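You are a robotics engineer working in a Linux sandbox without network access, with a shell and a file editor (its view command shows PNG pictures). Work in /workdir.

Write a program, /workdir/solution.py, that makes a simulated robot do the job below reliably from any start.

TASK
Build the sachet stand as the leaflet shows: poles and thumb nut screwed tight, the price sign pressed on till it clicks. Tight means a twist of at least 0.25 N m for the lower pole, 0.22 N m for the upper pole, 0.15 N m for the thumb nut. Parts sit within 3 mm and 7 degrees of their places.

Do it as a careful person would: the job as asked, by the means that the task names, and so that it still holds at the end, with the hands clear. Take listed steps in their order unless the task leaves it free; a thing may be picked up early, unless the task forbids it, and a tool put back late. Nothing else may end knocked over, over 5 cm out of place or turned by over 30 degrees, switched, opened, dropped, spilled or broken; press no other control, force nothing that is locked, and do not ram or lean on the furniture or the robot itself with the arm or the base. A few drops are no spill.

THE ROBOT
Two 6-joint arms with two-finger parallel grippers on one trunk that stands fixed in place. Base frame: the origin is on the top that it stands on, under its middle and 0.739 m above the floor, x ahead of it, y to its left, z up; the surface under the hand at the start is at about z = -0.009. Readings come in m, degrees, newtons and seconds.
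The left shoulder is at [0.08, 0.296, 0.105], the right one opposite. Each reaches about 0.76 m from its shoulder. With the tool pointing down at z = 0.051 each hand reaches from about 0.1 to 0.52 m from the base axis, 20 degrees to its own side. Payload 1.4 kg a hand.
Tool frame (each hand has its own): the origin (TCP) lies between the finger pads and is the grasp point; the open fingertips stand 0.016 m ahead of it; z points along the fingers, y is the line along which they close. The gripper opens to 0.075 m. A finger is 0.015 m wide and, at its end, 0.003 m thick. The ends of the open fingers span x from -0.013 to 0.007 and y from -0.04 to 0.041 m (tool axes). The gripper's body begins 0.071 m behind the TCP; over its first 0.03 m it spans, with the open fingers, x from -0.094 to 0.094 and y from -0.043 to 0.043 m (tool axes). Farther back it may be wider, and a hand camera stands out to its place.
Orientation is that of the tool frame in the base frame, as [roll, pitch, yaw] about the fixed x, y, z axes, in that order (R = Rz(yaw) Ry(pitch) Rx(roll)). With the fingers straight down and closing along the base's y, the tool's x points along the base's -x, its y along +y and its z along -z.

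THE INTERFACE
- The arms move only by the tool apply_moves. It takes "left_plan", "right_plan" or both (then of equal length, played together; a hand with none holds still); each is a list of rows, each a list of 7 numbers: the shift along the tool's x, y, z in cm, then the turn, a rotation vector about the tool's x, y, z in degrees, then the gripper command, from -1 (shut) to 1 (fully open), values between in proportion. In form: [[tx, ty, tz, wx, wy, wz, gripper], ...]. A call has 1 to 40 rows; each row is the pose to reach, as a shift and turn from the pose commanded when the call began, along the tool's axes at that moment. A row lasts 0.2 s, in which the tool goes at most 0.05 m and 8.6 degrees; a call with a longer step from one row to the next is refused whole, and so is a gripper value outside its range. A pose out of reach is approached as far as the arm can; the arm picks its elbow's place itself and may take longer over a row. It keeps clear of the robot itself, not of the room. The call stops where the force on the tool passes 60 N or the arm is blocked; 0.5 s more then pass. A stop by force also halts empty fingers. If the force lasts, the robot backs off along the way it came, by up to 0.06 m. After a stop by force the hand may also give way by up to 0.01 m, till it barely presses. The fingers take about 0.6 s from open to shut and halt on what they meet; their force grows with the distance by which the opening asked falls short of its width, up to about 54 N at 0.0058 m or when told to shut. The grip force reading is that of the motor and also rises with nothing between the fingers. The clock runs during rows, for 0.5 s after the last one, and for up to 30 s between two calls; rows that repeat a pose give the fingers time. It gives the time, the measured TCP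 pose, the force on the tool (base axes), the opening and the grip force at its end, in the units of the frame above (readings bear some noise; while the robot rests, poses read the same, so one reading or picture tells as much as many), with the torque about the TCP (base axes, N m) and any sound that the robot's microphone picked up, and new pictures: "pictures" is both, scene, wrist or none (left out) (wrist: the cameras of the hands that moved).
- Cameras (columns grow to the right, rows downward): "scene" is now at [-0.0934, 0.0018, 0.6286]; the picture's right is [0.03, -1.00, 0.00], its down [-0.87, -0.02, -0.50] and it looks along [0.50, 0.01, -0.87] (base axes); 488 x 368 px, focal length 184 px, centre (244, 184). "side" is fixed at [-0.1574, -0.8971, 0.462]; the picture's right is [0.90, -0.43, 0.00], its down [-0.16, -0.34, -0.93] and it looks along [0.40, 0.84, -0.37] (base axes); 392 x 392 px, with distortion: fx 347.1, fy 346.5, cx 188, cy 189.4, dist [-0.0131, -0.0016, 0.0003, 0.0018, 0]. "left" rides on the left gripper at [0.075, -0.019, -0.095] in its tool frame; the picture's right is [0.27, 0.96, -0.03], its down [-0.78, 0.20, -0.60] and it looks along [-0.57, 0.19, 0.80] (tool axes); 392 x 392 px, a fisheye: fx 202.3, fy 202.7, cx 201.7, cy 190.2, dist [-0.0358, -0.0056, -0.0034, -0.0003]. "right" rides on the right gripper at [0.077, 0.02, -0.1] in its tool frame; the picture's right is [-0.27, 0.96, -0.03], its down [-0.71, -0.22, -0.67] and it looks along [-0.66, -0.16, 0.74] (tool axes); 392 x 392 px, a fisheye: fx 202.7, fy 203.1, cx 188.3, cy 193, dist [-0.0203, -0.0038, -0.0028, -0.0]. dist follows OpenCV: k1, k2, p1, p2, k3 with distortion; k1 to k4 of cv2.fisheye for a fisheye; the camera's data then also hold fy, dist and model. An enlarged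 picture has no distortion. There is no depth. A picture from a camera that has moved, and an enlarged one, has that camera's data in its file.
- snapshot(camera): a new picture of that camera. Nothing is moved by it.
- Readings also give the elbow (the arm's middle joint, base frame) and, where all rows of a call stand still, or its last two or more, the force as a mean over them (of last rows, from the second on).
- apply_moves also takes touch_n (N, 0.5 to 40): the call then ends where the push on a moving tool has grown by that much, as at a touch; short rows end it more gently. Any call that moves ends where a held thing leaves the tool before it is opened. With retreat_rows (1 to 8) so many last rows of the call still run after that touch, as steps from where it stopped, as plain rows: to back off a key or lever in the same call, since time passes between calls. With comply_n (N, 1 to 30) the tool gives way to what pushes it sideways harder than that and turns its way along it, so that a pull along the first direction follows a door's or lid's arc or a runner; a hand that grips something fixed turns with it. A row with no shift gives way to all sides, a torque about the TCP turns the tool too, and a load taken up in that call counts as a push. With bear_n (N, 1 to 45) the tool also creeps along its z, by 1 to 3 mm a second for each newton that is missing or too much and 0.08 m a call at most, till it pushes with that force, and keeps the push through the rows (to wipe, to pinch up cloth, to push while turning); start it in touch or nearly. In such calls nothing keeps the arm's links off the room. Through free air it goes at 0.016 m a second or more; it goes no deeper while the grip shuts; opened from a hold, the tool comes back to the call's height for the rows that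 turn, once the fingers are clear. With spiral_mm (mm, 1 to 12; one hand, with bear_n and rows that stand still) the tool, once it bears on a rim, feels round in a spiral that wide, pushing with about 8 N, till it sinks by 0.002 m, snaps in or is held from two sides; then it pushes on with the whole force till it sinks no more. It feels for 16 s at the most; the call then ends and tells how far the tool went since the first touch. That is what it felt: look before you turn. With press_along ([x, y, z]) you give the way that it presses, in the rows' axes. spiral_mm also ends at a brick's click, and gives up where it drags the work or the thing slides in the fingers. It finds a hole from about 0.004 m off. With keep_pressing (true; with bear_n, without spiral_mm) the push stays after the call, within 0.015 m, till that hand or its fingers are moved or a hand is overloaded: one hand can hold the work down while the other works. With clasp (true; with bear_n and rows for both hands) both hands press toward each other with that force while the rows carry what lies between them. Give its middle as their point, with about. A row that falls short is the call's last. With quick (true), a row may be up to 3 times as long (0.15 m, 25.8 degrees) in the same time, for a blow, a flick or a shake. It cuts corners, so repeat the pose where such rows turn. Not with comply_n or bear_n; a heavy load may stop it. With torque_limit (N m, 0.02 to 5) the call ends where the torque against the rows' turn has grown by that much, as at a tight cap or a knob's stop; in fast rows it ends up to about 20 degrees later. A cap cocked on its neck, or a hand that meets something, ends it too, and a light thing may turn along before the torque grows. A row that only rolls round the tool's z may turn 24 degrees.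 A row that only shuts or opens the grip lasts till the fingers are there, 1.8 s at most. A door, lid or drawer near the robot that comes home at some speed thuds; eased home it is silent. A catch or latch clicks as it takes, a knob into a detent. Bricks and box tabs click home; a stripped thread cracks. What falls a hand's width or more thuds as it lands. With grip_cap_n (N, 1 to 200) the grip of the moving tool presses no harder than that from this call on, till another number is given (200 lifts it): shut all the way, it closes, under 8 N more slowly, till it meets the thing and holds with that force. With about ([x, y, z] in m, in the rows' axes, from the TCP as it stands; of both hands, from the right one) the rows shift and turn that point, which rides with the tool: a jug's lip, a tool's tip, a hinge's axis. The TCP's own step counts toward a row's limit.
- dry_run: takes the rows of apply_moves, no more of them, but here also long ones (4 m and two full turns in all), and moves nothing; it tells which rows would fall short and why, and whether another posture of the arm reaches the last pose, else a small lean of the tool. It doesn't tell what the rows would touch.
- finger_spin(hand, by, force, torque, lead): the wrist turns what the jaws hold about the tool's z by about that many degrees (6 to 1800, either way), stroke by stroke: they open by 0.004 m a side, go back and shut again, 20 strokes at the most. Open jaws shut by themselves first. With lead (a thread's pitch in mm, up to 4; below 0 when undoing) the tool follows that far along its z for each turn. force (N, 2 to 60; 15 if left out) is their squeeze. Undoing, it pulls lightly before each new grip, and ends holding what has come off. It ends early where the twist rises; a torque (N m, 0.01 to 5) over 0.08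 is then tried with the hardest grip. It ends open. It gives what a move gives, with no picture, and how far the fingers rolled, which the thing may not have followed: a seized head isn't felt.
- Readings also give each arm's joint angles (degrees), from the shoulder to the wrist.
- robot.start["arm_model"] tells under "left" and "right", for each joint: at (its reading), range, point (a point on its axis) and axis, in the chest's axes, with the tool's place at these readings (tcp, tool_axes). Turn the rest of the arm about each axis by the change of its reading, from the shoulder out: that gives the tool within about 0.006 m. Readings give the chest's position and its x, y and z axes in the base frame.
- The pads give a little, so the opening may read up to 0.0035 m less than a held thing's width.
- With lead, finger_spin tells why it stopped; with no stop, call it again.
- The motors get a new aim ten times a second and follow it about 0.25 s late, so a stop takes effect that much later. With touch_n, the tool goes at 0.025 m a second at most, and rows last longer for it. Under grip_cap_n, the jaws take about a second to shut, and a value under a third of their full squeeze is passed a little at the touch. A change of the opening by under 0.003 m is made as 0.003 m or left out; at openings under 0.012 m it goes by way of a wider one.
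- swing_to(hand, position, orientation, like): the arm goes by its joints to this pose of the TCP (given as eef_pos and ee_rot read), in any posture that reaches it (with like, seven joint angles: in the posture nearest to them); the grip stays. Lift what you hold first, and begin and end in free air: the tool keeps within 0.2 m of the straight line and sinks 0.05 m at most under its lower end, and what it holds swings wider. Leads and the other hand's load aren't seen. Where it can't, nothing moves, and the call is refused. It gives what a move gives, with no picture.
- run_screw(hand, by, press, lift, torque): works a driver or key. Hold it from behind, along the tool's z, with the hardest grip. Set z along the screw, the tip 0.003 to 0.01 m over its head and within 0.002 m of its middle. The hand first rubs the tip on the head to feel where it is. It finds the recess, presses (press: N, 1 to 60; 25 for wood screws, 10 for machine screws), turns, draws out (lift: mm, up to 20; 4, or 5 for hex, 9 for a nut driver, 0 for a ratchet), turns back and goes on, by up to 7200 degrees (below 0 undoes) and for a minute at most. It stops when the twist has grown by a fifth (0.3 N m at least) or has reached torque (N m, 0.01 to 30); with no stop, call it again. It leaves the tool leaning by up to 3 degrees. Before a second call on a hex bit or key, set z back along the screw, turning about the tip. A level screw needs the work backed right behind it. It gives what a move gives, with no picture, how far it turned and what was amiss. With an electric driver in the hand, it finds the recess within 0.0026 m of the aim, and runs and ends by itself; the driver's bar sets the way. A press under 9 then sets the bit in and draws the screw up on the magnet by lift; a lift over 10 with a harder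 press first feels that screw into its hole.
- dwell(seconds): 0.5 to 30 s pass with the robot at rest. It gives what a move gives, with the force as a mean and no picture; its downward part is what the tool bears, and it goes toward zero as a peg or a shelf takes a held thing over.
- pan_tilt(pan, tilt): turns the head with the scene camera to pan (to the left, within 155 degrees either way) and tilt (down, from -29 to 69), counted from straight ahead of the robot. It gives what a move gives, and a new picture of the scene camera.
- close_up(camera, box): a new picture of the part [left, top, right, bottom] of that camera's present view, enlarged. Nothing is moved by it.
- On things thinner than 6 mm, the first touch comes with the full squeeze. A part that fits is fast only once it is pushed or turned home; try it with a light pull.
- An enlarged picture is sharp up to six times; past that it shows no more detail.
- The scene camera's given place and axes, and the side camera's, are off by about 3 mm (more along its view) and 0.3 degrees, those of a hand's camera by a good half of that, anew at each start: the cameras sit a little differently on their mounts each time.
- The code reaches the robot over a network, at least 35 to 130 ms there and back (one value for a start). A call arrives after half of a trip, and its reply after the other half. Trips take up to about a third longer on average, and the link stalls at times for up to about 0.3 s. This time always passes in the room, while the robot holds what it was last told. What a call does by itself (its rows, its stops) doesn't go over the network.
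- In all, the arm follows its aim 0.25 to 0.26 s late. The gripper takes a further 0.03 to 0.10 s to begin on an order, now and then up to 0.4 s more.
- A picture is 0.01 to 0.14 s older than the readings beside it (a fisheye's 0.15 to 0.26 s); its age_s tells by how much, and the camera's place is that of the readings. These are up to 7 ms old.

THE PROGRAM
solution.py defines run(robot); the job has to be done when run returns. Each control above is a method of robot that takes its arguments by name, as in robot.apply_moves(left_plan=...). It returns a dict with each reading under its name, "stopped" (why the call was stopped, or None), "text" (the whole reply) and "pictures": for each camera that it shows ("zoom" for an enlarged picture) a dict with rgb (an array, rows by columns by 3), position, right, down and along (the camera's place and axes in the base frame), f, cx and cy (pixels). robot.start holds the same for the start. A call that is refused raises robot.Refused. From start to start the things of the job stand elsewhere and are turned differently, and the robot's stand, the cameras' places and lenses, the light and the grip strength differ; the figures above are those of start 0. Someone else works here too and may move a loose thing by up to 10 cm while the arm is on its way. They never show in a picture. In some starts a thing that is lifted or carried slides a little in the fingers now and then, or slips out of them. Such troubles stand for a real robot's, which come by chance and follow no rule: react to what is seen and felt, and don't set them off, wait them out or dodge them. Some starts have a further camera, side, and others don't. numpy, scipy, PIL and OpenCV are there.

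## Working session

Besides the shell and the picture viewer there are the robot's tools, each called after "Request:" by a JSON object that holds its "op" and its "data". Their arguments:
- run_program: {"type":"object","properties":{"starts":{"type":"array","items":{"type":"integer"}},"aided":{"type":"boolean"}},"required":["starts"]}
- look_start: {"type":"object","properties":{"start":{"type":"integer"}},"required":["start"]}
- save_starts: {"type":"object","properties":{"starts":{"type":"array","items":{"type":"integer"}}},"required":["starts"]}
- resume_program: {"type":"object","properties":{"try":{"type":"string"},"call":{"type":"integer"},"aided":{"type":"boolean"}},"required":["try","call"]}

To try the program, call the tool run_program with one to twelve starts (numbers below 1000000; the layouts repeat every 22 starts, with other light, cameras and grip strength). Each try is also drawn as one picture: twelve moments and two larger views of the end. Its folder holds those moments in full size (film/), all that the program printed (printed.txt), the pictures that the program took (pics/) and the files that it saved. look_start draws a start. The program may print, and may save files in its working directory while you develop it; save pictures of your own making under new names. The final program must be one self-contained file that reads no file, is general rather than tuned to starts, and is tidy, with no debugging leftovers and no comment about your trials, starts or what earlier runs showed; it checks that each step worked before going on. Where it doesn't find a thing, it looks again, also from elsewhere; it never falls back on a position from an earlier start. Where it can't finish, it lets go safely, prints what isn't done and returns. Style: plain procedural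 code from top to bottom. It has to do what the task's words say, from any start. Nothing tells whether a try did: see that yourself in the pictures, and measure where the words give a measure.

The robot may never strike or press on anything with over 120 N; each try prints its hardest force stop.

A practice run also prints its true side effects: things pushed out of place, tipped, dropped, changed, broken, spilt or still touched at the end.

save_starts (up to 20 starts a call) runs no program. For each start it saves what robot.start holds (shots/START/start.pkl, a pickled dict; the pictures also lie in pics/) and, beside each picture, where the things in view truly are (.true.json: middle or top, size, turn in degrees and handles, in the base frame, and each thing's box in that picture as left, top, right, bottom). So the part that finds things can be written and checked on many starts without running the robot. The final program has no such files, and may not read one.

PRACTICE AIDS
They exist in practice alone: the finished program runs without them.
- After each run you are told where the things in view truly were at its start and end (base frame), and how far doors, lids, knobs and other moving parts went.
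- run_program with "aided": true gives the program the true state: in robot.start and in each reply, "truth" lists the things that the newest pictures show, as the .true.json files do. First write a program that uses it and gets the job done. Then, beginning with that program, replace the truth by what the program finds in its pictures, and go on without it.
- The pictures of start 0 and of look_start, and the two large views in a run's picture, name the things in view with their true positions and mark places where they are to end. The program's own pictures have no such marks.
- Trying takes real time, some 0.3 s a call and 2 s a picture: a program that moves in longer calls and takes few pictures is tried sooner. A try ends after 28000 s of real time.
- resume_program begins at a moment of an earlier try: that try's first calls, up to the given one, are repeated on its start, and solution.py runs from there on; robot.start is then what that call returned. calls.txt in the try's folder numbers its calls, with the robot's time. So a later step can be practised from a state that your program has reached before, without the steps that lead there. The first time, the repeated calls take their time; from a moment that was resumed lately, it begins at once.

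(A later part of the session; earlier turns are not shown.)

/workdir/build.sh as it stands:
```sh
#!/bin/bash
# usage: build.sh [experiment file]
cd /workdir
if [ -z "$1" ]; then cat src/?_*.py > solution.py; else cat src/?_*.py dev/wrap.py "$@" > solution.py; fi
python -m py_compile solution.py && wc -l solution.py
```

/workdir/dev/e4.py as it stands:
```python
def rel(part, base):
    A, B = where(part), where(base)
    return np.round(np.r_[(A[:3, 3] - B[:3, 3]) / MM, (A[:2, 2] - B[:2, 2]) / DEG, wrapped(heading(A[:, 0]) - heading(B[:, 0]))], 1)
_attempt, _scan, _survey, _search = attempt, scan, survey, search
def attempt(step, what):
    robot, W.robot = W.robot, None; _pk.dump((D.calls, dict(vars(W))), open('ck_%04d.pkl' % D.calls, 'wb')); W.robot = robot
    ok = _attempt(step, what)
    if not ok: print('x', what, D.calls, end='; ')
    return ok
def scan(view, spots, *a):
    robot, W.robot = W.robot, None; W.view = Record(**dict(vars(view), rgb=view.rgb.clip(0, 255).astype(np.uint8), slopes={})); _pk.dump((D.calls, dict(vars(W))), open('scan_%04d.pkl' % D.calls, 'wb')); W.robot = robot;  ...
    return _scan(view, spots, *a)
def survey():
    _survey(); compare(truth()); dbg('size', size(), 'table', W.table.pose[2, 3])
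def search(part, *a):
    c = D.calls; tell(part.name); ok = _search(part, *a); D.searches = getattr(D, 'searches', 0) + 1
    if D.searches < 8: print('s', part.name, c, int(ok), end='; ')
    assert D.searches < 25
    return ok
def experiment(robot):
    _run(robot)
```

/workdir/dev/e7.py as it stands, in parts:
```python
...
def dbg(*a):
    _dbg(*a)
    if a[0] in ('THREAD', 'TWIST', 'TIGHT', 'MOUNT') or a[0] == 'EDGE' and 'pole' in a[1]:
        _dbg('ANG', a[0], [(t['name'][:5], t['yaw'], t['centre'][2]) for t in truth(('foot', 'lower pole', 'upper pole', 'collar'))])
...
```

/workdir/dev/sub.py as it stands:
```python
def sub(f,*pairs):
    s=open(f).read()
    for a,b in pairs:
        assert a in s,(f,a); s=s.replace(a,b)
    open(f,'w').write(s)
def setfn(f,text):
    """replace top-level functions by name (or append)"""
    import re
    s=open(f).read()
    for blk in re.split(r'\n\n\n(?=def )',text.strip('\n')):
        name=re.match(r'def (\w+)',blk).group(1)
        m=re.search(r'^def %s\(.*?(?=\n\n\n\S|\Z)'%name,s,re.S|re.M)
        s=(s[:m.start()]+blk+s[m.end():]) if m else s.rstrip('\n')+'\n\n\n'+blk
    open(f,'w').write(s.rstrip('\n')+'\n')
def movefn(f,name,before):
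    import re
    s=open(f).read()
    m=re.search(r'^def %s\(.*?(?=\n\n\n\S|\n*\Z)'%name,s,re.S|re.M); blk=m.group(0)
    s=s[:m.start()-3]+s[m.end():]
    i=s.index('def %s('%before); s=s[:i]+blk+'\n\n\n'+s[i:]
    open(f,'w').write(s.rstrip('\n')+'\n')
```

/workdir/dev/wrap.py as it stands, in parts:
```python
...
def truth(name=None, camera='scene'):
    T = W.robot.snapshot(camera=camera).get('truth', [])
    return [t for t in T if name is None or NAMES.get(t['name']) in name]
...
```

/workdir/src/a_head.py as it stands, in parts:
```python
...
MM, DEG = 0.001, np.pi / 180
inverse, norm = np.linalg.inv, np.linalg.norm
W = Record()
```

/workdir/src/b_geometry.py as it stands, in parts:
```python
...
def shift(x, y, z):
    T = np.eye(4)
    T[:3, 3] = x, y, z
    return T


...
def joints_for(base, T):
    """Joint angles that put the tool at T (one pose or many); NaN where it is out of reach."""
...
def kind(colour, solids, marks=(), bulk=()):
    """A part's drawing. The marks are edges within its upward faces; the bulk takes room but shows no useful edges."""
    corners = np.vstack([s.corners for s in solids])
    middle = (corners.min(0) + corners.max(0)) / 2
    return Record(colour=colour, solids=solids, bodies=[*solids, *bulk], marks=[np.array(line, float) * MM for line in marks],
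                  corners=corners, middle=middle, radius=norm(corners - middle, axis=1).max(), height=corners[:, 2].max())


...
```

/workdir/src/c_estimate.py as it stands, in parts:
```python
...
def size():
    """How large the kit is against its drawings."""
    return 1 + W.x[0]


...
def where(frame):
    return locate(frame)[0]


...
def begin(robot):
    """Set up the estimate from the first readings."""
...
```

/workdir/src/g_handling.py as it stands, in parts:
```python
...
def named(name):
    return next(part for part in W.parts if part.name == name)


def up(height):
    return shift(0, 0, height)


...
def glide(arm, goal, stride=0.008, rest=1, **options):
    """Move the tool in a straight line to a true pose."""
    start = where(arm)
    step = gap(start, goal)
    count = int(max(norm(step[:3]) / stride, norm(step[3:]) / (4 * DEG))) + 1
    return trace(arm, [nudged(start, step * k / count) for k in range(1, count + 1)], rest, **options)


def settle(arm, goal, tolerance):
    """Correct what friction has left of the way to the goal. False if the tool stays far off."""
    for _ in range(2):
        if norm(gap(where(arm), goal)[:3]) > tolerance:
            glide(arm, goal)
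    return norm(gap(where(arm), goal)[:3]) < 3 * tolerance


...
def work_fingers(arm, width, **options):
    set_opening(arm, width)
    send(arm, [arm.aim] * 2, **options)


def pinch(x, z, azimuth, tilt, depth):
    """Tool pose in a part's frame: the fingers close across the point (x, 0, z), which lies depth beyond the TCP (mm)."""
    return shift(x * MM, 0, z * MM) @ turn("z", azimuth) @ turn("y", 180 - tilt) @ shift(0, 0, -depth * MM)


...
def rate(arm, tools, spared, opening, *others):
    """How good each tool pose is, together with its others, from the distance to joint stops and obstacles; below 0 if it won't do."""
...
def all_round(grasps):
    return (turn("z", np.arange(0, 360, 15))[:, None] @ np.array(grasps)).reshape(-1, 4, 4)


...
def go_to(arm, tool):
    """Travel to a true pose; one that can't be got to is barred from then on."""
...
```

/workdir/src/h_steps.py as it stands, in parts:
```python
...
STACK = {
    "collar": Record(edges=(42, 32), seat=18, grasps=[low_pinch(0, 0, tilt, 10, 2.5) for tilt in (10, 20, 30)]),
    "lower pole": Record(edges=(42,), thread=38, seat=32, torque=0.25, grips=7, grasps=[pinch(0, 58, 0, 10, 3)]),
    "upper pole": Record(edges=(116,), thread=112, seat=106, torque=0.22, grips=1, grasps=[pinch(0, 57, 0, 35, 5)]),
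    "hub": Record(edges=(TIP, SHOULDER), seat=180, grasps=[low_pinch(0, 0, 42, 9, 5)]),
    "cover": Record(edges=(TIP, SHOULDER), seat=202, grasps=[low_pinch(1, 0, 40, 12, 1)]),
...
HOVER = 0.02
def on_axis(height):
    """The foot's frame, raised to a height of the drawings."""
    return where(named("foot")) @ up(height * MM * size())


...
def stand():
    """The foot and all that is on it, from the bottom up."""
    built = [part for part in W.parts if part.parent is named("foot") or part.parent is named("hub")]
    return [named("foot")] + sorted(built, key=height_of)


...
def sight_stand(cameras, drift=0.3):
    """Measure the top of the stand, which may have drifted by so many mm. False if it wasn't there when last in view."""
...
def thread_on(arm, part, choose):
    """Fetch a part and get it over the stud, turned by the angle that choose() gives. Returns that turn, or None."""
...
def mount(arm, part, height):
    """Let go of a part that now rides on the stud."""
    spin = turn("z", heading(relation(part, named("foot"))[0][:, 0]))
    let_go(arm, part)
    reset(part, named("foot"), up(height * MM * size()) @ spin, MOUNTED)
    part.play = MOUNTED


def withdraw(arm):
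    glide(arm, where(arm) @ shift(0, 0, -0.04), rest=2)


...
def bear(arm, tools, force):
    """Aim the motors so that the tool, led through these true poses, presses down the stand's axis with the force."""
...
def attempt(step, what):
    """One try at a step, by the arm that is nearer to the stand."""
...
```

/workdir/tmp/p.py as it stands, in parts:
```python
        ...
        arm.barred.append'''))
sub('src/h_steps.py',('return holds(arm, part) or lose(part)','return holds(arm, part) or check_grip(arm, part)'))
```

```bash
cd /workdir && cat src/b_geometry.py | sed -n 60,160p; grep -n "def low_pinch" -A12 src/*.py; grep -n "def pinch" -A8 src/*.py
```

```text
def ring(radius, z, sides=48):
    angles = np.arange(sides + 1) * 2 * np.pi / sides
    return np.c_[radius * np.cos(angles), radius * np.sin(angles), np.full(sides + 1, z)]


def lathe(*profile, sides=48):
    return solid(np.vstack([ring(radius, z, sides)[1:] for radius, z in profile]), turned=True)


def disc(radius, low, high, bevel=0.0, sides=48):
    return lathe((radius - bevel, low), (radius, low + bevel), (radius, high - bevel), (radius - bevel, high), sides=sides)


def block(xs, ys, zs, bevel=0.0):
    corners = np.array(list(itertools.product(xs, ys, zs)), float)
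    inward = bevel * np.sign(corners.mean(0) - corners)
    return solid(np.vstack([corners + inward * (1 - keep) for keep in np.eye(3)]))


# ---------------------------------------------------------------- the arms

JOINT_RANGE = np.array([[-148, -88, 2, -88, -88, -118], [148, 118, 175, 88, 88, 118]])


def link_poses(base, q):
    """Turret, upper arm, forearm, wrist, neck and tool for the joint angles q (one set or many)."""
    turret = base @ turn("z", q[..., 0])
    upper = turret @ shift(0.02, 0, 0.105) @ turn("y", q[..., 1])
    fore = upper @ shift(0, 0, 0.264) @ turn("y", q[..., 2] - 90)
    wrist = fore @ shift(0.245, 0, 0.06) @ turn("y", q[..., 3] - 90)
    neck = wrist @ shift(0, 0, -0.074) @ turn("x", q[..., 4])
    tool = neck @ turn("z", q[..., 5]) @ shift(-0.044, 0, -0.1663) @ turn("y", 180)
    return turret, upper, fore, wrist, neck, tool


def joint_axes(links):
    """The six joints' directions and a point on each."""
    frames = [(links[k], axis) for k, axis in ((0, 2), (1, 1), (2, 1), (3, 1), (4, 0), (4, 2))]
    return np.array([T[:3, axis] for T, axis in frames]), np.array([T[:3, 3] for T, _ in frames])


def joints_for(base, T):
    """Joint angles that put the tool at T (one pose or many); NaN where it is out of reach."""
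    T = inverse(base) @ T
    neck = T[..., :3, 3] + T[..., :3, :3] @ [-0.044, 0, -0.1663]
    swing = np.degrees(np.arctan2(neck[..., 1], neck[..., 0]))
    M = turn("z", -swing) @ T @ turn("y", 180)
    pitch = np.arctan2(M[..., 0, 2], M[..., 2, 2])
    out = np.hypot(neck[..., 0], neck[..., 1]) + 0.074 * np.sin(pitch) - 0.02
    up = neck[..., 2] + 0.074 * np.cos(pitch) - 0.105
    upper, fore = 0.264, np.hypot(0.245, 0.06)
    cosine = (out ** 2 + up ** 2 - upper ** 2 - fore ** 2) / (2 * upper * fore)
    bend = np.arccos(np.where(np.abs(cosine) <= 1, cosine, np.nan))
    shoulder = np.arctan2(out, up) - np.arctan2(fore * np.sin(bend), upper + fore * np.cos(bend))
    elbow = bend + np.arctan2(0.06, 0.245)
    lean, roll = np.arcsin(np.clip(-M[..., 1, 2], -1, 1)), np.arctan2(M[..., 1, 0], M[..., 1, 1])
    return np.degrees(np.stack([swing * DEG, shoulder, elbow, pitch - shoulder - elbow + np.pi, lean, roll], -1))


def joint_margin(q):
    """Degrees left to the nearest joint stop; negative beyond one or out of reach."""
    return np.nan_to_num(np.minimum(q - JOINT_RANGE[0], JOINT_RANGE[1] - q).min(-1), nan=-99)


def hand_solids(opening, margin):
    """Fingers and gripper body in the tool frame, for an opening and a margin in mm."""
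    side = [(7, 16, 3), (-6, 16, 3), (-19, 0, 5), (-35, -20, 9), (-55, -40, 14), (7, -40, 18), (-85, -62, 22), (7, -62, 22)]
    fingers = [solid([(x + np.sign(x) * margin, sign * (opening / 2 + y), z + margin)
                      for x, z, thick in side for y in (-margin, thick + margin)]) for sign in (1, -1)]
    return fingers + [block((-95, 8 + margin), (-60, 60), (-85, -62))]


# ---------------------------------------------------------------- the kit

def kind(colour, solids, marks=(), bulk=()):
    """A part's drawing. The marks are edges within its upward faces; the bulk takes room but shows no useful edges."""
    corners = np.vstack([s.corners for s in solids])
    middle = (corners.min(0) + corners.max(0)) / 2
    return Record(colour=colour, solids=solids, bodies=[*solids, *bulk], marks=[np.array(line, float) * MM for line in marks],
                  corners=corners, middle=middle, radius=norm(corners - middle, axis=1).max(), height=corners[:, 2].max())


T_SLOT = np.array([(28.7, -4.05), (23.8, -4.05), (23.8, -6.85), (15.3, -6.85), (15.3, 6.85), (23.8, 6.85), (23.8, 4.05), (28.7, 4.05)])
HUB_TOP = np.vstack([np.c_[T_SLOT, np.full(8, 22)], ring(29, 22)[2:7]])
PAINTS = {"red": (-2, 26), "yellow": (45, 24), "green": (130, 45), "blue": (220, 30)}
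HUES = dict(PAINTS, brass=PAINTS["yellow"])
KINDS = {
    "foot": kind("white", [lathe((3.85, 32), (3.85, 40), (2.95, 42)), disc(5, 31.4, 32)], bulk=[disc(70, 0, 18), disc(5, 18, 32)]),
    "collar": kind("red", [disc(21, 0, 14, 0.85)], [ring(5.45, 14)]),
    "lower pole": kind("steel", [lathe((12.5, 0), (12.5, 72.9), (11.4, 74)), lathe((3.85, 74), (3.85, 82), (2.95, 84))], [ring(11.4, 74)]),
    "upper pole": kind("steel", [lathe((12.5, 0), (12.5, 73.1), (11.6, 74)), lathe((6.25, 74), (6.25, 104.1), (5.8, 104.6)),
                                 lathe((3.3, 104.6), (3.3, 125), (2.95, 126.7))], [ring(11.6, 74)]),
    "hub": kind("blue", [disc(29, 0, 22)], [ring(6.8, 22), *carry(turn("z", np.arange(6) * 60), HUB_TOP)]),
    "hook": kind("yellow", [block((-4, 4), (-6.6, 6.6), (0, 17.8), 0.4), block((0, 70), (-3.75, 3.75), (0, 17.8), 0.4),
                            block((63.5, 70), (-3.75, 3.75), (10, 26.5), 0.4)]),
    "cover": kind("green", [disc(29, 0, 8, 0.85)], [ring(6.8, 8)]),
    "nut": kind("brass", [disc(14, 0, 12, 0.5, 12)], [ring(4.4, 12)]),
    "sign": kind("red", [lathe((21.5, 0), (22.2, 0.7), (22.2, 31.1), (20.3, 33))]),
}
src/g_handling.py:56:def low_pinch(x, azimuth, tilt, depth, gap_mm):
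src/g_handling.py-57-    """A pinch whose fingertips stay so far above the part's underside."""
src/g_handling.py-58-    return pinch(x, gap_mm + (16 - depth) * np.cos(tilt * DEG) + 7 * abs(np.sin(tilt * DEG)), azimuth, tilt, depth)
src/g_handling.py-59-
src/g_handling.py-60-
src/g_handling.py-61-def rate(arm, tools, spared, opening, *others):
src/g_handling.py-62-    """How good each tool pose is, together with its others, from the distance to joint stops and obstacles; below 0 if it won't do."""
src/g_handling.py-63-    q = joints_for(arm.base.pose, np.array([tools, *others]))
src/g_handling.py-64-    margin = joint_margin(q - W.x[arm.offset]).min(0)
src/g_handling.py-65-    for barred in arm.barred:
src/g_handling.py-66-        margin[np.abs(q - barred).max(2).min(0) < 9] = 0
src/g_handling.py-67-    score, able = np.full(len(tools), -1.0), np.flatnonzero(margin > 2.5)
src/g_handling.py-68-    if len(able):
src/g_handling.py:51:def pinch(x, z, azimuth, tilt, depth):
src/g_handling.py-52-    """Tool pose in a part's frame: the fingers close across the point (x, 0, z), which lies depth beyond the TCP (mm)."""
src/g_handling.py-53-    return shift(x * MM, 0, z * MM) @ turn("z", azimuth) @ turn("y", 180 - tilt) @ shift(0, 0, -depth * MM)
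src/g_handling.py-54-
src/g_handling.py-55-
src/g_handling.py-56-def low_pinch(x, azimuth, tilt, depth, gap_mm):
src/g_handling.py-57-    """A pinch whose fingertips stay so far above the part's underside."""
src/g_handling.py-58-    return pinch(x, gap_mm + (16 - depth) * np.cos(tilt * DEG) + 7 * abs(np.sin(tilt * DEG)), azimuth, tilt, depth)
src/g_handling.py-59-
```

```bash
cd /workdir && for s in 90 92 97; do echo == $s; grep -n -B1 "PRESS" runs/027_start$s/dbg.txt | cut -c1-230 | grep -v "^--" | sed 's/apply_moves//' | tail -22; done
```

```text
== 90
897-[454]     {'left_plan': 5} t 720.1 [0.3639, 0.0393, 0.2546] F [-0.3, -0.2, 3.0] M [-0.05, -0.08, 0.05] w 0.0435 54.8
898:[454] PRESS 6 0 [ -0.7  -0.8 224.5   0.1   0.4 174.8] 222.87704209190812
899-[455]     {'left_plan': 4} t 721.5 [0.3629, 0.039, 0.2534] F [-1.0, -0.3, 6.8] M [-0.04, -0.14, -0.02] w 0.0435 55.3
900:[455] PRESS 10 0 [ -1.7  -0.9 223.6   0.4   0.3 174.7] 221.93196948966826
901-[456]     {'left_plan': 4} t 722.9 [0.3616, 0.0395, 0.2512] F [-1.3, 0.5, 10.3] M [-0.09, -0.15, -0.02] w 0.0435 54.7
902:[456] PRESS 14 0 [ -2.9  -0.1 221.6   0.8   0.1 174.8] 219.9573079921648
903-[457]     {'left_plan': 26} t 728.6 [0.3618, 0.0394, 0.2512] F [-1.7, 0.7, 10.9] M [0.04, -0.14, 0.02] w 0.0435 55.1
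904:[457] PRESS 14 2 [ -3.   -0.5 221.1   0.7   0.3 174.7] 219.41906456929783
905-[458]     {'left_plan': 26} t 734.4 [0.3613, 0.0398, 0.2509] F [0.0, -0.1, 13.4] M [-0.01, -0.15, -0.04] w 0.0435 54.8
906:[458] PRESS 16 3 [ -3.9  -0.3 221.2   1.1   0.3 174.5] 219.54677993374742
907-[459]     {'left_plan': 26} t 740.2 [0.362, 0.0402, 0.2508] F [-0.9, 0.4, 13.0] M [-0.17, -0.06, 0.03] w 0.0435 54.5
908:[459] PRESS 16 4 [ -2.3   1.2 221.1   0.6  -0.2 175. ] 219.4446233705771
909-[460]     {'left_plan': 26} t 746.0 [0.3609, 0.04, 0.2468] F [1.4, -0.5, 19.6] M [-0.17, -0.17, 0.03] w 0.0435 55.0
910:[460] PRESS 22 3 [ -3.8   2.1 218.1   1.6  -1.1 175. ] 216.4648947010174
911-[461]     {'left_plan': 26} t 751.7 [0.3612, 0.0376, 0.2445] F [-1.1, 1.6, 15.2] M [-0.5, -0.54, -0.1] w 0.0435 55.3 heard: snap
912:[461] PRESS 22 4 [ -3.1  -0.6 214.9   1.5  -0.5 174.4] 213.31603133404528
== 92
803-[386]     {'right_plan': 5} t 670.8 [0.4162, -0.1277, 0.2293] F [-0.2, 0.3, 4.5] M [0.01, 0.02, 0.03] w 0.0418 56.7
804:[386] PRESS 6 0 [ -0.2  -0.5 219.3  -0.2   0.2 -75.6] 223.6400165934058
805-[387]     {'right_plan': 4} t 672.2 [0.4155, -0.128, 0.2284] F [1.0, 0.7, 8.7] M [0.0, -0.04, 0.01] w 0.0418 56.7
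806:[387] PRESS 10 0 [ -0.7  -0.9 218.5  -0.1   0.3 -75.6] 222.88567224834915
807-[388]     {'right_plan': 4} t 673.6 [0.4147, -0.1294, 0.2272] F [0.0, 0.7, 15.6] M [0.01, -0.02, 0.0] w 0.0418 56.4
808:[388] PRESS 14 0 [ -1.6  -2.1 217.4   0.2   0.6 -75.6] 221.74543431371353
809-[389]     {'right_plan': 26} t 679.4 [0.4145, -0.1291, 0.2271] F [-0.8, -0.2, 12.3] M [-0.04, -0.01, 0.01] w 0.0418 56.6
810:[389] PRESS 14 2 [ -1.7  -2.  216.9   0.    0.5 -75.6] 221.2085090091118
811-[390]     {'right_plan': 26} t 685.2 [0.4143, -0.1282, 0.2268] F [-0.5, -0.7, 14.9] M [-0.1, -0.08, 0.03] w 0.0418 56.9
812:[390] PRESS 16 3 [ -2.1  -1.3 216.5   0.3   0.3 -75.5] 220.8686591584935
813-[391]     {'right_plan': 26} t 690.9 [0.4147, -0.1284, 0.227] F [0.4, 0.5, 15.7] M [-0.1, -0.17, -0.01] w 0.0418 56.6
814:[391] PRESS 16 4 [ -2.4  -0.8 216.8   0.9   0.1 -75.5] 221.0943204501767
815-[392]     {'right_plan': 26} t 696.7 [0.414, -0.1294, 0.2212] F [1.9, 0.4, 20.1] M [-0.09, -0.27, 0.0] w 0.0418 56.9
816:[392] PRESS 22 3 [ -3.4  -1.7 210.8   2.    0.6 -75.4] 214.97042923169406
817-[393]     {'right_plan': 26} t 702.5 [0.4141, -0.1292, 0.2211] F [0.3, 0.0, 21.0] M [-0.14, -0.23, -0.01] w 0.0418 56.6
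818:[393] PRESS 22 4 [ -3.2  -1.5 210.7   2.    0.5 -75.7] 214.96684365940112
819-[394]     {'right_plan': 26} t 708.3 [0.4135, -0.1306, 0.2195] F [-0.7, -1.1, 22.9] M [0.05, -0.2, -0.03] w 0.0418 56.4
820:[394] PRESS 28 3 [ -2.8  -4.3 208.9   1.    1.7 -76.4] 213.06560997606172
821-[395]     {'right_plan': 26} t 714.1 [0.4139, -0.1299, 0.2184] F [0.3, -0.3, 23.3] M [0.07, -0.31, 0.05] w 0.0414 56.5 heard: snap
822:[395] PRESS 28 5 [ -2.7  -2.9 207.8   1.1   1.6 -74.9] 211.9781782633629
== 97
937-[493]     {'right_plan': 5} t 805.3 [0.3348, -0.038, 0.2358] F [0.5, -0.3, 5.2] M [-0.04, -0.01, 0.0] w 0.0404 49.7
938:[493] PRESS 6 0 [ -0.6   0.3 211.3   0.   -0.3 -35.3] 222.8331277162621
939-[494]     {'right_plan': 4} t 806.8 [0.3342, -0.0383, 0.2348] F [1.1, 0.7, 8.1] M [-0.03, 0.0, 0.02] w 0.0404 50.7
940:[494] PRESS 10 0 [ -1.1  -0.2 210.3   0.2  -0.1 -35.4] 221.78946894998438
941-[495]     {'right_plan': 4} t 808.2 [0.3331, -0.0393, 0.2332] F [0.5, 1.1, 12.2] M [-0.04, 0.02, 0.01] w 0.0404 49.5
942:[495] PRESS 14 0 [ -2.3  -1.2 208.8   0.5   0.1 -35.4] 220.2768046276572
943-[496]     {'right_plan': 26} t 814.1 [0.3331, -0.0388, 0.2332] F [1.1, 0.6, 12.6] M [-0.05, -0.13, 0.0] w 0.0404 49.8
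944:[496] PRESS 14 2 [ -3.5  -0.3 208.9   1.    0.  -35. ] 220.3183967382448
945-[497]     {'right_plan': 26} t 819.9 [0.3334, -0.0396, 0.2329] F [-0.6, 0.0, 13.6] M [-0.08, -0.04, -0.01] w 0.0404 50.0
946:[497] PRESS 16 3 [ -3.4  -0.5 208.4   0.9  -0.2 -34.9] 219.8228528574695
947-[498]     {'right_plan': 26} t 825.8 [0.3331, -0.0392, 0.233] F [-1.7, -0.3, 14.1] M [-0.02, -0.1, 0.01] w 0.0404 49.7
948:[498] PRESS 16 4 [ -3.6   0.1 208.3   1.   -0.5 -34.9] 219.6892707381515
949-[499]     {'right_plan': 26} t 831.6 [0.3324, -0.0399, 0.2272] F [1.1, 2.2, 20.2] M [-0.01, -0.19, 0.01] w 0.0404 50.1
950:[499] PRESS 22 3 [ -4.5  -1.8 203.1   1.9   0.8 -35. ] 214.2742876339069
951-[500]     {'right_plan': 26} t 837.5 [0.3322, -0.039, 0.2263] F [0.6, 0.5, 20.5] M [-0.01, -0.11, -0.01] w 0.0404 50.1
952:[500] PRESS 22 4 [ -4.6  -1.1 202.4   2.    0.7 -35. ] 213.44240037060737
953-[501]     {'right_plan': 26} t 843.4 [0.3315, -0.0395, 0.2244] F [-0.6, 0.1, 23.4] M [0.08, -0.03, -0.03] w 0.0404 49.8
954:[501] PRESS 28 3 [ -3.9  -2.7 200.1   1.3   1.4 -35.3] 211.054915304259
955-[502]     {'right_plan': 26} t 849.2 [0.3308, -0.0384, 0.2238] F [1.6, 3.4, 25.8] M [-0.16, 0.04, 0.07] w 0.0403 49.9 heard: snap
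956:[502] PRESS 28 5 [ -5.8  -1.2 199.6   2.    1.6 -33.9] 210.57098563446442
```

```bash
cd /workdir && cat src/g_handling.py
```

```text
# ---------------------------------------------------------------- handling

HELD = spread((2, 0.3, 2), (1, 5, 1))


def named(name):
    return next(part for part in W.parts if part.name == name)


def up(height):
    return shift(0, 0, height)


def trace(arm, tools, rest=1, **options):
    """Lead the tool through these true poses, one a row, after the fingers have got to their opening."""
    path = joints_for(arm.base.pose, np.array(tools))
    if np.isnan(path).any():
        return False
    sense, arm.sense = arm.sense, np.clip(arm.sense + (path[-1] - true_joints(arm, arm.q)) / 0.3, -1, 1)
    path, arm.sense = [read_joints(arm, q) for q in path], sense
    return follow(arm, [arm.q] * (arm.grip != arm.gripped) + path, rest, **options)


def glide(arm, goal, stride=0.008, rest=1, **options):
    """Move the tool in a straight line to a true pose."""
    start = where(arm)
    step = gap(start, goal)
    count = int(max(norm(step[:3]) / stride, norm(step[3:]) / (4 * DEG))) + 1
    return trace(arm, [nudged(start, step * k / count) for k in range(1, count + 1)], rest, **options)


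def settle(arm, goal, tolerance):
    """Correct what friction has left of the way to the goal. False if the tool stays far off."""
    for _ in range(2):
        if norm(gap(where(arm), goal)[:3]) > tolerance:
            glide(arm, goal)
    return norm(gap(where(arm), goal)[:3]) < 3 * tolerance


def set_opening(arm, width):
    arm.grip = float(np.clip(2 * width / 0.075 - 1, -1, 1))


def work_fingers(arm, width, **options):
    set_opening(arm, width)
    send(arm, [arm.aim] * 2, **options)


def pinch(x, z, azimuth, tilt, depth):
    """Tool pose in a part's frame: the fingers close across the point (x, 0, z), which lies depth beyond the TCP (mm)."""
    return shift(x * MM, 0, z * MM) @ turn("z", azimuth) @ turn("y", 180 - tilt) @ shift(0, 0, -depth * MM)


def low_pinch(x, azimuth, tilt, depth, gap_mm):
    """A pinch whose fingertips stay so far above the part's underside."""
    return pinch(x, gap_mm + (16 - depth) * np.cos(tilt * DEG) + 7 * abs(np.sin(tilt * DEG)), azimuth, tilt, depth)


def rate(arm, tools, spared, opening, *others):
    """How good each tool pose is, together with its others, from the distance to joint stops and obstacles; below 0 if it won't do."""
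    q = joints_for(arm.base.pose, np.array([tools, *others]))
    margin = joint_margin(q - W.x[arm.offset]).min(0)
    for barred in arm.barred:
        margin[np.abs(q - barred).max(2).min(0) < 9] = 0
    score, able = np.full(len(tools), -1.0), np.flatnonzero(margin > 2.5)
    if len(able):
        room, floor, own = (value.reshape(len(q), -1).min(0) for value in
                            clearance(arm, q[:, able].reshape(-1, 6), obstacles(arm, spared, True), opening, load=False))
        ease = np.minimum(margin[able], 12) / 12 + 1 - np.abs(q[0, able, 4:]).sum(1) / 250
        space = np.minimum(np.minimum(room, (own + 0.012) * 0.3), 0.015) / 0.005
        score[able] = np.where(floor > 0, space + np.where(space > 0.1, ease, 0.9), -1)
    return score


def all_round(grasps):
    return (turn("z", np.arange(0, 360, 15))[:, None] @ np.array(grasps)).reshape(-1, 4, 4)


def grasps_of(part):
    """Every way to take the part off the table as it lies."""
    lean, tilts = quarters(tilt_of(part, where(part))), (-40, -30, -15, 0, 20, 40)
    if part.name == "hook":
        nubs = [pinch(66.75 * size(), (17.8 + 3.75 * abs(np.tan(tilt * DEG))) * size() + 0.9, 90 * side, tilt * side, 16)
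                for side in (-1, 1) for tilt in (-lean * np.array([0.54, 0.6]) if lean else (-45, -25, 0, 25, 45))]
        if not lean:
            bars = np.array([low_pinch(x, azimuth, tilt, 8, 3) for x in (16, 25, 37, 50) for azimuth in (0, 180) for tilt in tilts])
            to_head = distance_to([(np.eye(4), part.kind.solids[0], size())], carry(bars, FINGER_BEADS[:, :3])) - FINGER_BEADS[:, 3]
            return np.r_[nubs, bars[to_head.min(1) > 3 * MM]]
        flank = up(8.9 * MM * size()) @ turn("x", -lean)
        return np.array(nubs + [flank @ low_pinch(x, azimuth, tilt, 14.5, -2.5)
                                for x in (30, 48) for azimuth in (0, 180) for tilt in (-40, -20, 0, 20, 40, 55)])
    if part.name.endswith("pole"):
        aslant = [pinch(2 * np.sign(tilt), 56, 0, tilt, 11) for tilt in (-60, -55, -50, 55, 60, 65)]
        across = [pinch(0, z, 0, side + tilt, 11.5) for z in (25, 45) for side in (-90, 90) for tilt in (-30, -10, 10, 30)]
        return all_round([pinch(0, 58, 0, tilt, 8) for tilt in ((0, 15, 30) if part.name == "lower pole" else (35,))] + aslant + across)
    if lean == 90:
        return all_round([pinch(0, part.kind.height / 2 / MM, 0, side + tilt, 11) for side in (-90, 90) for tilt in tilts])
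    return inverse(tipped(part, lean)) @ all_round([low_pinch(0, 0, tilt, 11, max(1.5, part.kind.height / MM - 15)) for tilt in tilts])


def span(part):
    """How wide the fingers open for the part."""
    return min(0.075, width_of(part) + 0.018)


def rate_grasps(arm, part, poses, grasps):
    """Scores, poses by grasps, for taking the part where it would lie. A hook's small nub is the second choice."""
    poses = np.reshape(poses, (-1, 1, 4, 4))
    tools = poses @ grasps
    slope = np.abs(tools[..., 2, 1])
    score, level = np.full(slope.shape, -1.0), (slope < (0.5 if part.awry else 0.3 if part.name.endswith("pole") else 0.1)) & (tools[..., 2, 2] < -0.35)
    score[level] = rate(arm, tools[level], [part], span(part), standoff(part, poses, tools, 0.05)[level], up(0.035) @ tools[level])
    return score * (1 - slope) * (1 - 0.6 * (part.name == "hook") * (poses[..., 2, 2] > 0.995) * np.abs(grasps[:, 0, 1]))


def free_places(part, count):
    """Poses on bare table, between the arms, where there is room for the part."""
    spots = W.random.uniform([0.15, -0.32, 0], [0.42, 0.32, 0], (20 * count, 3))
    room = distance_to(things([part]) + MAST, carry(where(W.table), spots + [0, 0, 0.005])) - part.kind.radius
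    spots = spots[np.argsort(-np.minimum(room, 0.02), kind="stable")[:count]]
    return np.array([where(W.table) @ shift(*spot) @ turn("z", W.random.uniform(0, 360)) for spot in spots])


def best_transfer(part, pose, places, worth):
    """The best way to move the part from a pose to each of the places, as (score, arm, grasp, place), best first."""
    options, grasps = [], grasps_of(part)
    for arm in W.arms:
        here = rate_grasps(arm, part, pose, grasps)[0]
        some = [k for k in np.argsort(-here - W.random.uniform(0, 1, len(here)))[:16] if here[k] > 0]
        if some:
            there = np.minimum(rate_grasps(arm, part, places, grasps[some]), worth[:, None])
            score = np.minimum(there, here[some] + there / 10 - 0.1)
            options += [(row.max(), arm, grasps[some[row.argmax()]], place) for row, place in zip(score, places) if row.max() > 0]
    return sorted(options, key=lambda option: -option[0])


def plan_transfer(part, arm, finals):
    """The first move of those that bring the part upright to where the arm can take it by one of the final grasps."""
    lean, goals = quarters(tilt_of(part, where(part))), free_places(part, 200)
    short = 0 if part.name.endswith("pole") else 12 if part.name == "hook" or lean == 180 else 25
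    worth = np.maximum(rate_grasps(arm, part, goals @ tipped(part, 0), finals[::1 + len(finals) // 9]).max(1), 2.1 * bool(lean))
    goals, worth = goals[worth > 2] @ tipped(part, lean - np.sign(lean) * (90 - short)), worth[worth > 2]
    options = best_transfer(part, where(part), goals, worth)[:1]
    if options and options[0][0] > 3.3:
        return options[0]
    halts = free_places(part, 60) @ tipped(part, lean)
    for score, mover, grasp, place in best_transfer(part, where(part), halts, np.full(len(halts), 9))[:30]:
        if options and max(option[0] for option in options) >= min(score - 1, 3.2):
            break
        options += [(min(score, onward[0]) - 1, mover, grasp, place) for onward in best_transfer(part, place, goals, worth)[:1]]
    return max(options, key=lambda option: option[0], default=None)


def go_to(arm, tool):
    """Travel to a true pose; one that can't be got to is barred from then on."""
    q = joints_for(arm.base.pose, tool)
    if joint_margin(q) < -8:
        return False
    if not travel(arm, q):
        arm.barred.append(q)
        return False
    return True


def check_grip(arm, part):
    """See how the part sits in the fingers, where it may have slid. False if it has left them."""
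    if not holds(arm, part):
        work_fingers(arm, span(part))
        return lose(part)
    if by_stud(arm, part) and not slid(part):
        hold = 90 * MM if arm.opening > 9 * MM else part.kind.height - 5 * MM
        part.pose = part.pose @ up(inverse(part.pose)[2, 3] - hold * size())
        loosen(part, 3 * HELD)
    loosen(part, HELD / 5)
    if not look(arm.camera, part, draws=4):
        look(arm.camera, part, 3 * HELD, 30)
    return True


def slid(part):
    """Whether the held part has moved so far in the fingers that it has to be taken anew."""
    off = gap(np.eye(4), part.pose @ part.grasp)
    return norm(off[:3]) > 5 * MM or part.pose[:3, 2] @ part.grasp[2, :3] < np.cos(9 * DEG)


def let_go(arm, part):
    """Take the load off the arm, then open the fingers: first a little, so that they steady the part, then wide."""
    send(arm, [read_pose(W.reply, arm.name)] * 2)
    work_fingers(arm, max(width_of(part) + 4 * MM, 0.0125))
    work_fingers(arm, span(part))


def pick(arm, part, grasp):
    """Take the part off the table by this grasp and lift it."""
    part.grasp, part.rest = grasp, resting(part, where(part))
    set_opening(arm, span(part))
    if not go_to(arm, standoff(part, where(part), where(part) @ grasp, 0.05)):
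        return False
    seen = look(arm.camera, part, draws=6) is not False
    if seen:
        glide(arm, standoff(part, where(part), where(part) @ grasp, 0.02), rest=2)
    if not seen or not look(arm.camera, part, draws=2):
        arm.barred.append(true_joints(arm, arm.q))
        return refute(part)
    glide(arm, where(part) @ grasp, 0.005)
    if not settle(arm, where(part) @ grasp, 1.2 * MM):
        arm.barred.append(true_joints(arm, arm.q))
        glide(arm, standoff(part, where(part), where(arm), 0.05), rest=2)
        return False
    work_fingers(arm, 0)
    attach(part, arm, spread((0.7, 0.8, 0.5), 0.8))
    off = gap(np.eye(4), part.pose @ grasp)
    part.pose, part.play = nudged(np.eye(4), off * [1, 0, 1, 0, 1, 0]) @ inverse(grasp), HELD
    if abs(arm.opening + 1.5 * MM - width_of(part)) > 3.5 * MM:
        arm.barred.append(true_joints(arm, arm.q))
        work_fingers(arm, span(part))
    glide(arm, up(0.035) @ where(arm), rest=2)
    return check_grip(arm, part)


def set_down(arm, part, place):
    """Put the held part on the table at this pose and take the hand away."""
    if not go_to(arm, up(0.03) @ place @ inverse(part.pose)) or not check_grip(arm, part):
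        return False
    look(W.scene, part)
    glide(arm, up(0.005) @ place @ inverse(part.pose))
    glide(arm, up(-0.002) @ place @ inverse(part.pose), 0.002, free=False)
    lean = tilt_of(part, place)
    place = shift(*(where(part) - place)[:2, 3], 0) @ place @ inverse(tipped(part, lean)) @ tipped(part, quarters(lean))
    let_go(arm, part)
    reset(part, W.table, inverse(where(W.table)) @ place, spread((2, 2, 0.2), (0.1, 0.1, 3)))
    part.play, part.awry = LYING, False
    glide(arm, standoff(part, place, where(arm), 0.05), rest=2)
    return not 5 < abs(lean) < 45 and look(arm.camera, part, draws=6) or lose(part)


def standoff(part, poses, tools, distance):
    """Tool poses so far short of a grasp: back along the fingers for a standing pole or a fallen hook, else straight up."""
    level = poses[..., 2:3, 2:3] > 0.5
    return np.where(level if part.name.endswith("pole") else ~level & (part.name == "hook"), tools @ up(-1.4 * distance), up(distance) @ tools)


def width_of(part):
    """The width that the fingers take, by the part's latest grasp."""
    return (np.abs(part.grasp[:3, 1]) @ [6.5 * MM, 7.5 * MM, 17.8 * MM] if part.name == "hook" else 2 * part.kind.solids[0].half[0]) * size()


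def by_stud(arm, part):
    """Whether a pole has slid through the fingers so far that they have shut on its stud."""
    return part.name.endswith("pole") and 3 * MM < arm.opening < 14 * MM


def holds(arm, part):
    return part.parent is arm and (0.8 * width_of(part) - 3.5 * MM < arm.opening < width_of(part) + 2 * MM or by_stud(arm, part))


def lose(part):
    """The part is no longer where it was thought to be."""
    attach(part, W.table, spread(0, 0))
    part.found, part.lost, part.play = False, True, LYING
    return False


def refute(part):
    """The part has turned out not to lie where it was seen."""
    part.refuted.append(place_of(part, relation(part, W.table)[0]))
    return lose(part)


def fetch(arm, part, finals):
    """Get the part into the arm's hand by one of the final grasps, after moving it about on the table if need be."""
    if part.parent is arm and check_grip(arm, part) and not slid(part):
        return True
    balked = 0
    for _ in range(40):
        if not all(map(put_away, W.arms)) or not (part.found or search(part)):
            return False
        if not part.sure and not examine(part):
            continue
        scores = rate_grasps(arm, part, where(part), finals)[0] - 9 * (where(part)[2, 2] < 0.5)
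        plan = None if scores.max() > 2.2 else plan_transfer(part, arm, finals)
        if scores.max() > max(0, plan[0] if plan else 0):
            plan = scores.max(), arm, finals[scores.argmax()], None
        if plan and plan[0] > (balked < 3) and carry_out(part, *plan):
            if plan[3] is None and part.parent is arm and not slid(part):
                return True
        else:
            dbg('PLAN', part.name, 'none', plan and plan[0], balked)
            balked += 1
            if balked > 20:
                return refute(part)
            if balked % 3 == 0:
                (drag if balked % 9 else make_room)(part)
    return False


def carry_out(part, score, arm, grasp, place):
    """Pick the part up by a grasp, and set it down at the place if there is one. False if the robot won't go there."""
    dbg('PLAN', part.name, round(score, 1), arm.name, grasp[2, 2].round(2), place is not None and np.r_[place[:3, 3], place[2, 2]])
    poses = [where(part)] + [place] * (place is not None)
    able = park(other_arm(arm)) and all(allowed(arm, standoff(part, T, T @ grasp, z)) for T in poses for z in (0, 0.05))
    if able and recheck(poses) and pick(arm, part, grasp) and place is not None:
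        set_down(arm, part, place)
    return able


def make_room(part):
    """Move the nearest loose part that may be in the way to another spot."""
    def away(poses):
        return norm(poses[..., :2, 3] - place_of(part, where(part))[:2], axis=-1)

    for other in sorted(loose_parts(), key=lambda other: away(where(other))):
        if other is not part and away(where(other)) < 0.19:
            places = free_places(other, 100) @ tipped(other, quarters(tilt_of(other, where(other))))
            for plan in best_transfer(other, where(other), places, 9 * (away(places) > 0.22))[:1]:
                carry_out(other, *plan)
                return


def plan_drags(part):
    """Ways to draw a part that is not tall to where it can be grasped, as (score, arm, the tool touching its top, shift), best first."""
    corners = carry(scaled(where(part)), part.kind.corners)
    top = carry(scaled(where(part)), part.kind.solids[0].corners)
    tools = turn("z", W.random.uniform(0, 360, 600)) @ turn("y", W.random.uniform(120, 180, 600)) @ turn("z", W.random.uniform(0, 360, 600))
    tips = carry(tools, np.array([(x, y, 16) for x in (-5, 6) for y in (-2, 2)]) * MM)
    tools[:, :3, 3] = np.r_[top[:, :2].mean(0), top[:, 2].max()] - tips[np.arange(len(tips)), tips[..., 2].argmin(1)]
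    plans = []
    for way in ring(0.07, 0, 12)[1:] if np.ptp(top[:, 2]) < 0.065 else []:
        room = distance_to(things([part]) + MAST, np.r_[corners, (corners + corners.mean(0)) / 2] + np.linspace(0, way, 9)[:, None]).min(1)
        if room.min() > min(room[0] - 1 * MM, 4 * MM):
            worth = max(rate_grasps(arm, part, shift(*way) @ where(part), grasps_of(part)).max() for arm in W.arms)
            starts = tools[tools[:, :3, 2] @ way < 0.01]
            for arm in W.arms * int(worth > 1):
                scores = rate(arm, starts, [part], 0, up(0.03) @ starts, shift(*way / 2) @ starts, shift(*way) @ starts)
                plans.append((min(scores.max(), worth) * (1 + worth / 10), arm, starts[scores.argmax()], shift(*way)))
    return sorted((plan for plan in plans if plan[0] > 0), key=lambda plan: -plan[0])


def drag(part):
    """Draw a part that can't be grasped where it lies onto open table, with the shut fingertips resting on it."""
    for score, arm, tool, way in plan_drags(part)[:1]:
        dbg('PLAN drag', part.name, score, arm.name, way[:2, 3], tool[2, :3])
        touch = inverse(where(part)) @ tool
        set_opening(arm, 0)
        if park(other_arm(arm)) and allowed(arm, tool) and go_to(arm, up(0.03) @ tool):
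            if look(arm.camera, part, draws=6) is not False:
                settle(arm, up(4 * MM) @ where(part) @ touch, 1 * MM)
                glide(arm, up(-8 * MM) @ where(part) @ touch, 0.003, free=False)
                glide(arm, way @ up(-8 * MM) @ where(part) @ touch, 0.003, free=False)
                glide(arm, up(0.04) @ where(arm))
            lose(part)


def loose_parts():
    return [part for part in W.parts if part.found and part.parent is W.table and part.name != "foot"]


def put_away(arm):
    """Set down whatever the arm holds, the way it lay, on any bare spot that the arm can get to."""
    for part in W.parts:
        for _ in range(6):
            if part.parent is arm and check_grip(arm, part):
                places = free_places(part, 150) @ part.rest
                place = places[rate_grasps(arm, part, places, part.grasp[None]).argmax()]
                if allowed(arm, place @ part.grasp):
                    set_down(arm, part, place)
    return not any(part.parent is arm for part in W.parts)


def recheck(poses):
    """Look whether the loose parts near these poses, and the tall one, are still where they were; search for one that isn't."""
    for part in loose_parts():
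        before = where(part)
        near = min(norm((before - pose)[:2, 3]) for pose in poses) < 0.13
        if (near or part.name == "upper pole") and in_sight(W.scene, part) > 0.7 and look(W.scene, part, draws=2) is False and not part.faint:
            lose(part)
            part.faint = search(part) and norm((where(part) - before)[:3, 3]) < 0.01
            return False
    return True


def tilt_of(part, pose):
    """By how many degrees a part in this pose has tipped over; a hook does so to one side or the other."""
    return heading(pose[2, [2, 1]]) if part.name == "hook" else np.degrees(np.arccos(pose[2, 2].clip(-1, 1)))


def quarters(angle):
    return 90 * round(angle / 90)
```

```bash
cd /workdir && python - <<'E'
import sys; sys.path.insert(0,'dev')
from sub import *
sub('src/h_steps.py',('grips=7','grips=3'))
E
cat > dev/e8.py <<'E'
def push_home(arm, part):
    """With the shut fingertips, press on the middle of the part's top, harder and harder till it clicks."""
    tilts = np.arange(15, 56, 5)
    touches = all_round([pinch(0, part.kind.height * size() / MM, 0, tilt, 16) @ shift(-7 * MM, 0, 0) for tilt in tilts])
    scores = rate(arm, where(part) @ touches, stand(), 0, up(HOVER) @ where(part) @ touches)
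    touch = touches[np.argmax((scores > 3) * (scores - 3 * touches[:, 2, 2]))]
    dbg('PUSH tilt', np.degrees(np.arccos(-touch[2, 2])), joints_for(arm.base.pose, where(part) @ touch), scores.max())
    if not go_to(arm, up(HOVER) @ where(part) @ touch):
        return False
    work_fingers(arm, 0)
    sight_stand((arm.camera, W.scene))
    settle(arm, up(3 * MM) @ where(part) @ touch, 1 * MM)
    glide(arm, up(-2 * MM) @ where(part) @ touch, 0.002, free=False)
    tool = where(arm)
    for force in range(4, 46, 2):
        ok = bear(arm, [tool] * 3, force)
        dbg('PRESS', force, (where(arm) - tool)[:3, 3] / MM, [(t['name'][:5], t['tilt'], t['centre']) for t in truth(('foot', 'sign'))])
        if W.clicked or not ok or norm((tool - where(arm))[:3, 3]) > 0.025:
            break
    print('force', force, ok, W.reply[arm.name + '_contact_force'], end=' ')
    bear(arm, [up(-1.5 * MM) @ tool], 0)
    glide(arm, up(HOVER) @ tool)
def put_on(arm, name):
    part, seat = named(name), STACK[name].seat
    W.clicked = False
    spin = thread_on(arm, part, middle_of)
    if spin is None:
        return False
    glide(arm, on_axis(seat) @ spin @ inverse(part.pose), 0.002, free=False)
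    mount(arm, part, seat + 2)
    withdraw(arm)
    push_home(arm, part)
    return True
def experiment(robot):
    begin(robot); survey()
    STACK['lower pole'].grips = 1
    bare = abs(on_axis(0)[1, 3]) > 0.1
    for step in [(slip_on, "collar"), (screw_on, "lower pole"), (screw_on, "upper pole"), (put_on, "sign")][int(bare):]:
        any(attempt(*step) for _ in range(3))
    print('bare' if bare else '', W.clicked)
E
./build.sh dev/e4.py dev/e8.py
```

```text
2301 solution.py
```

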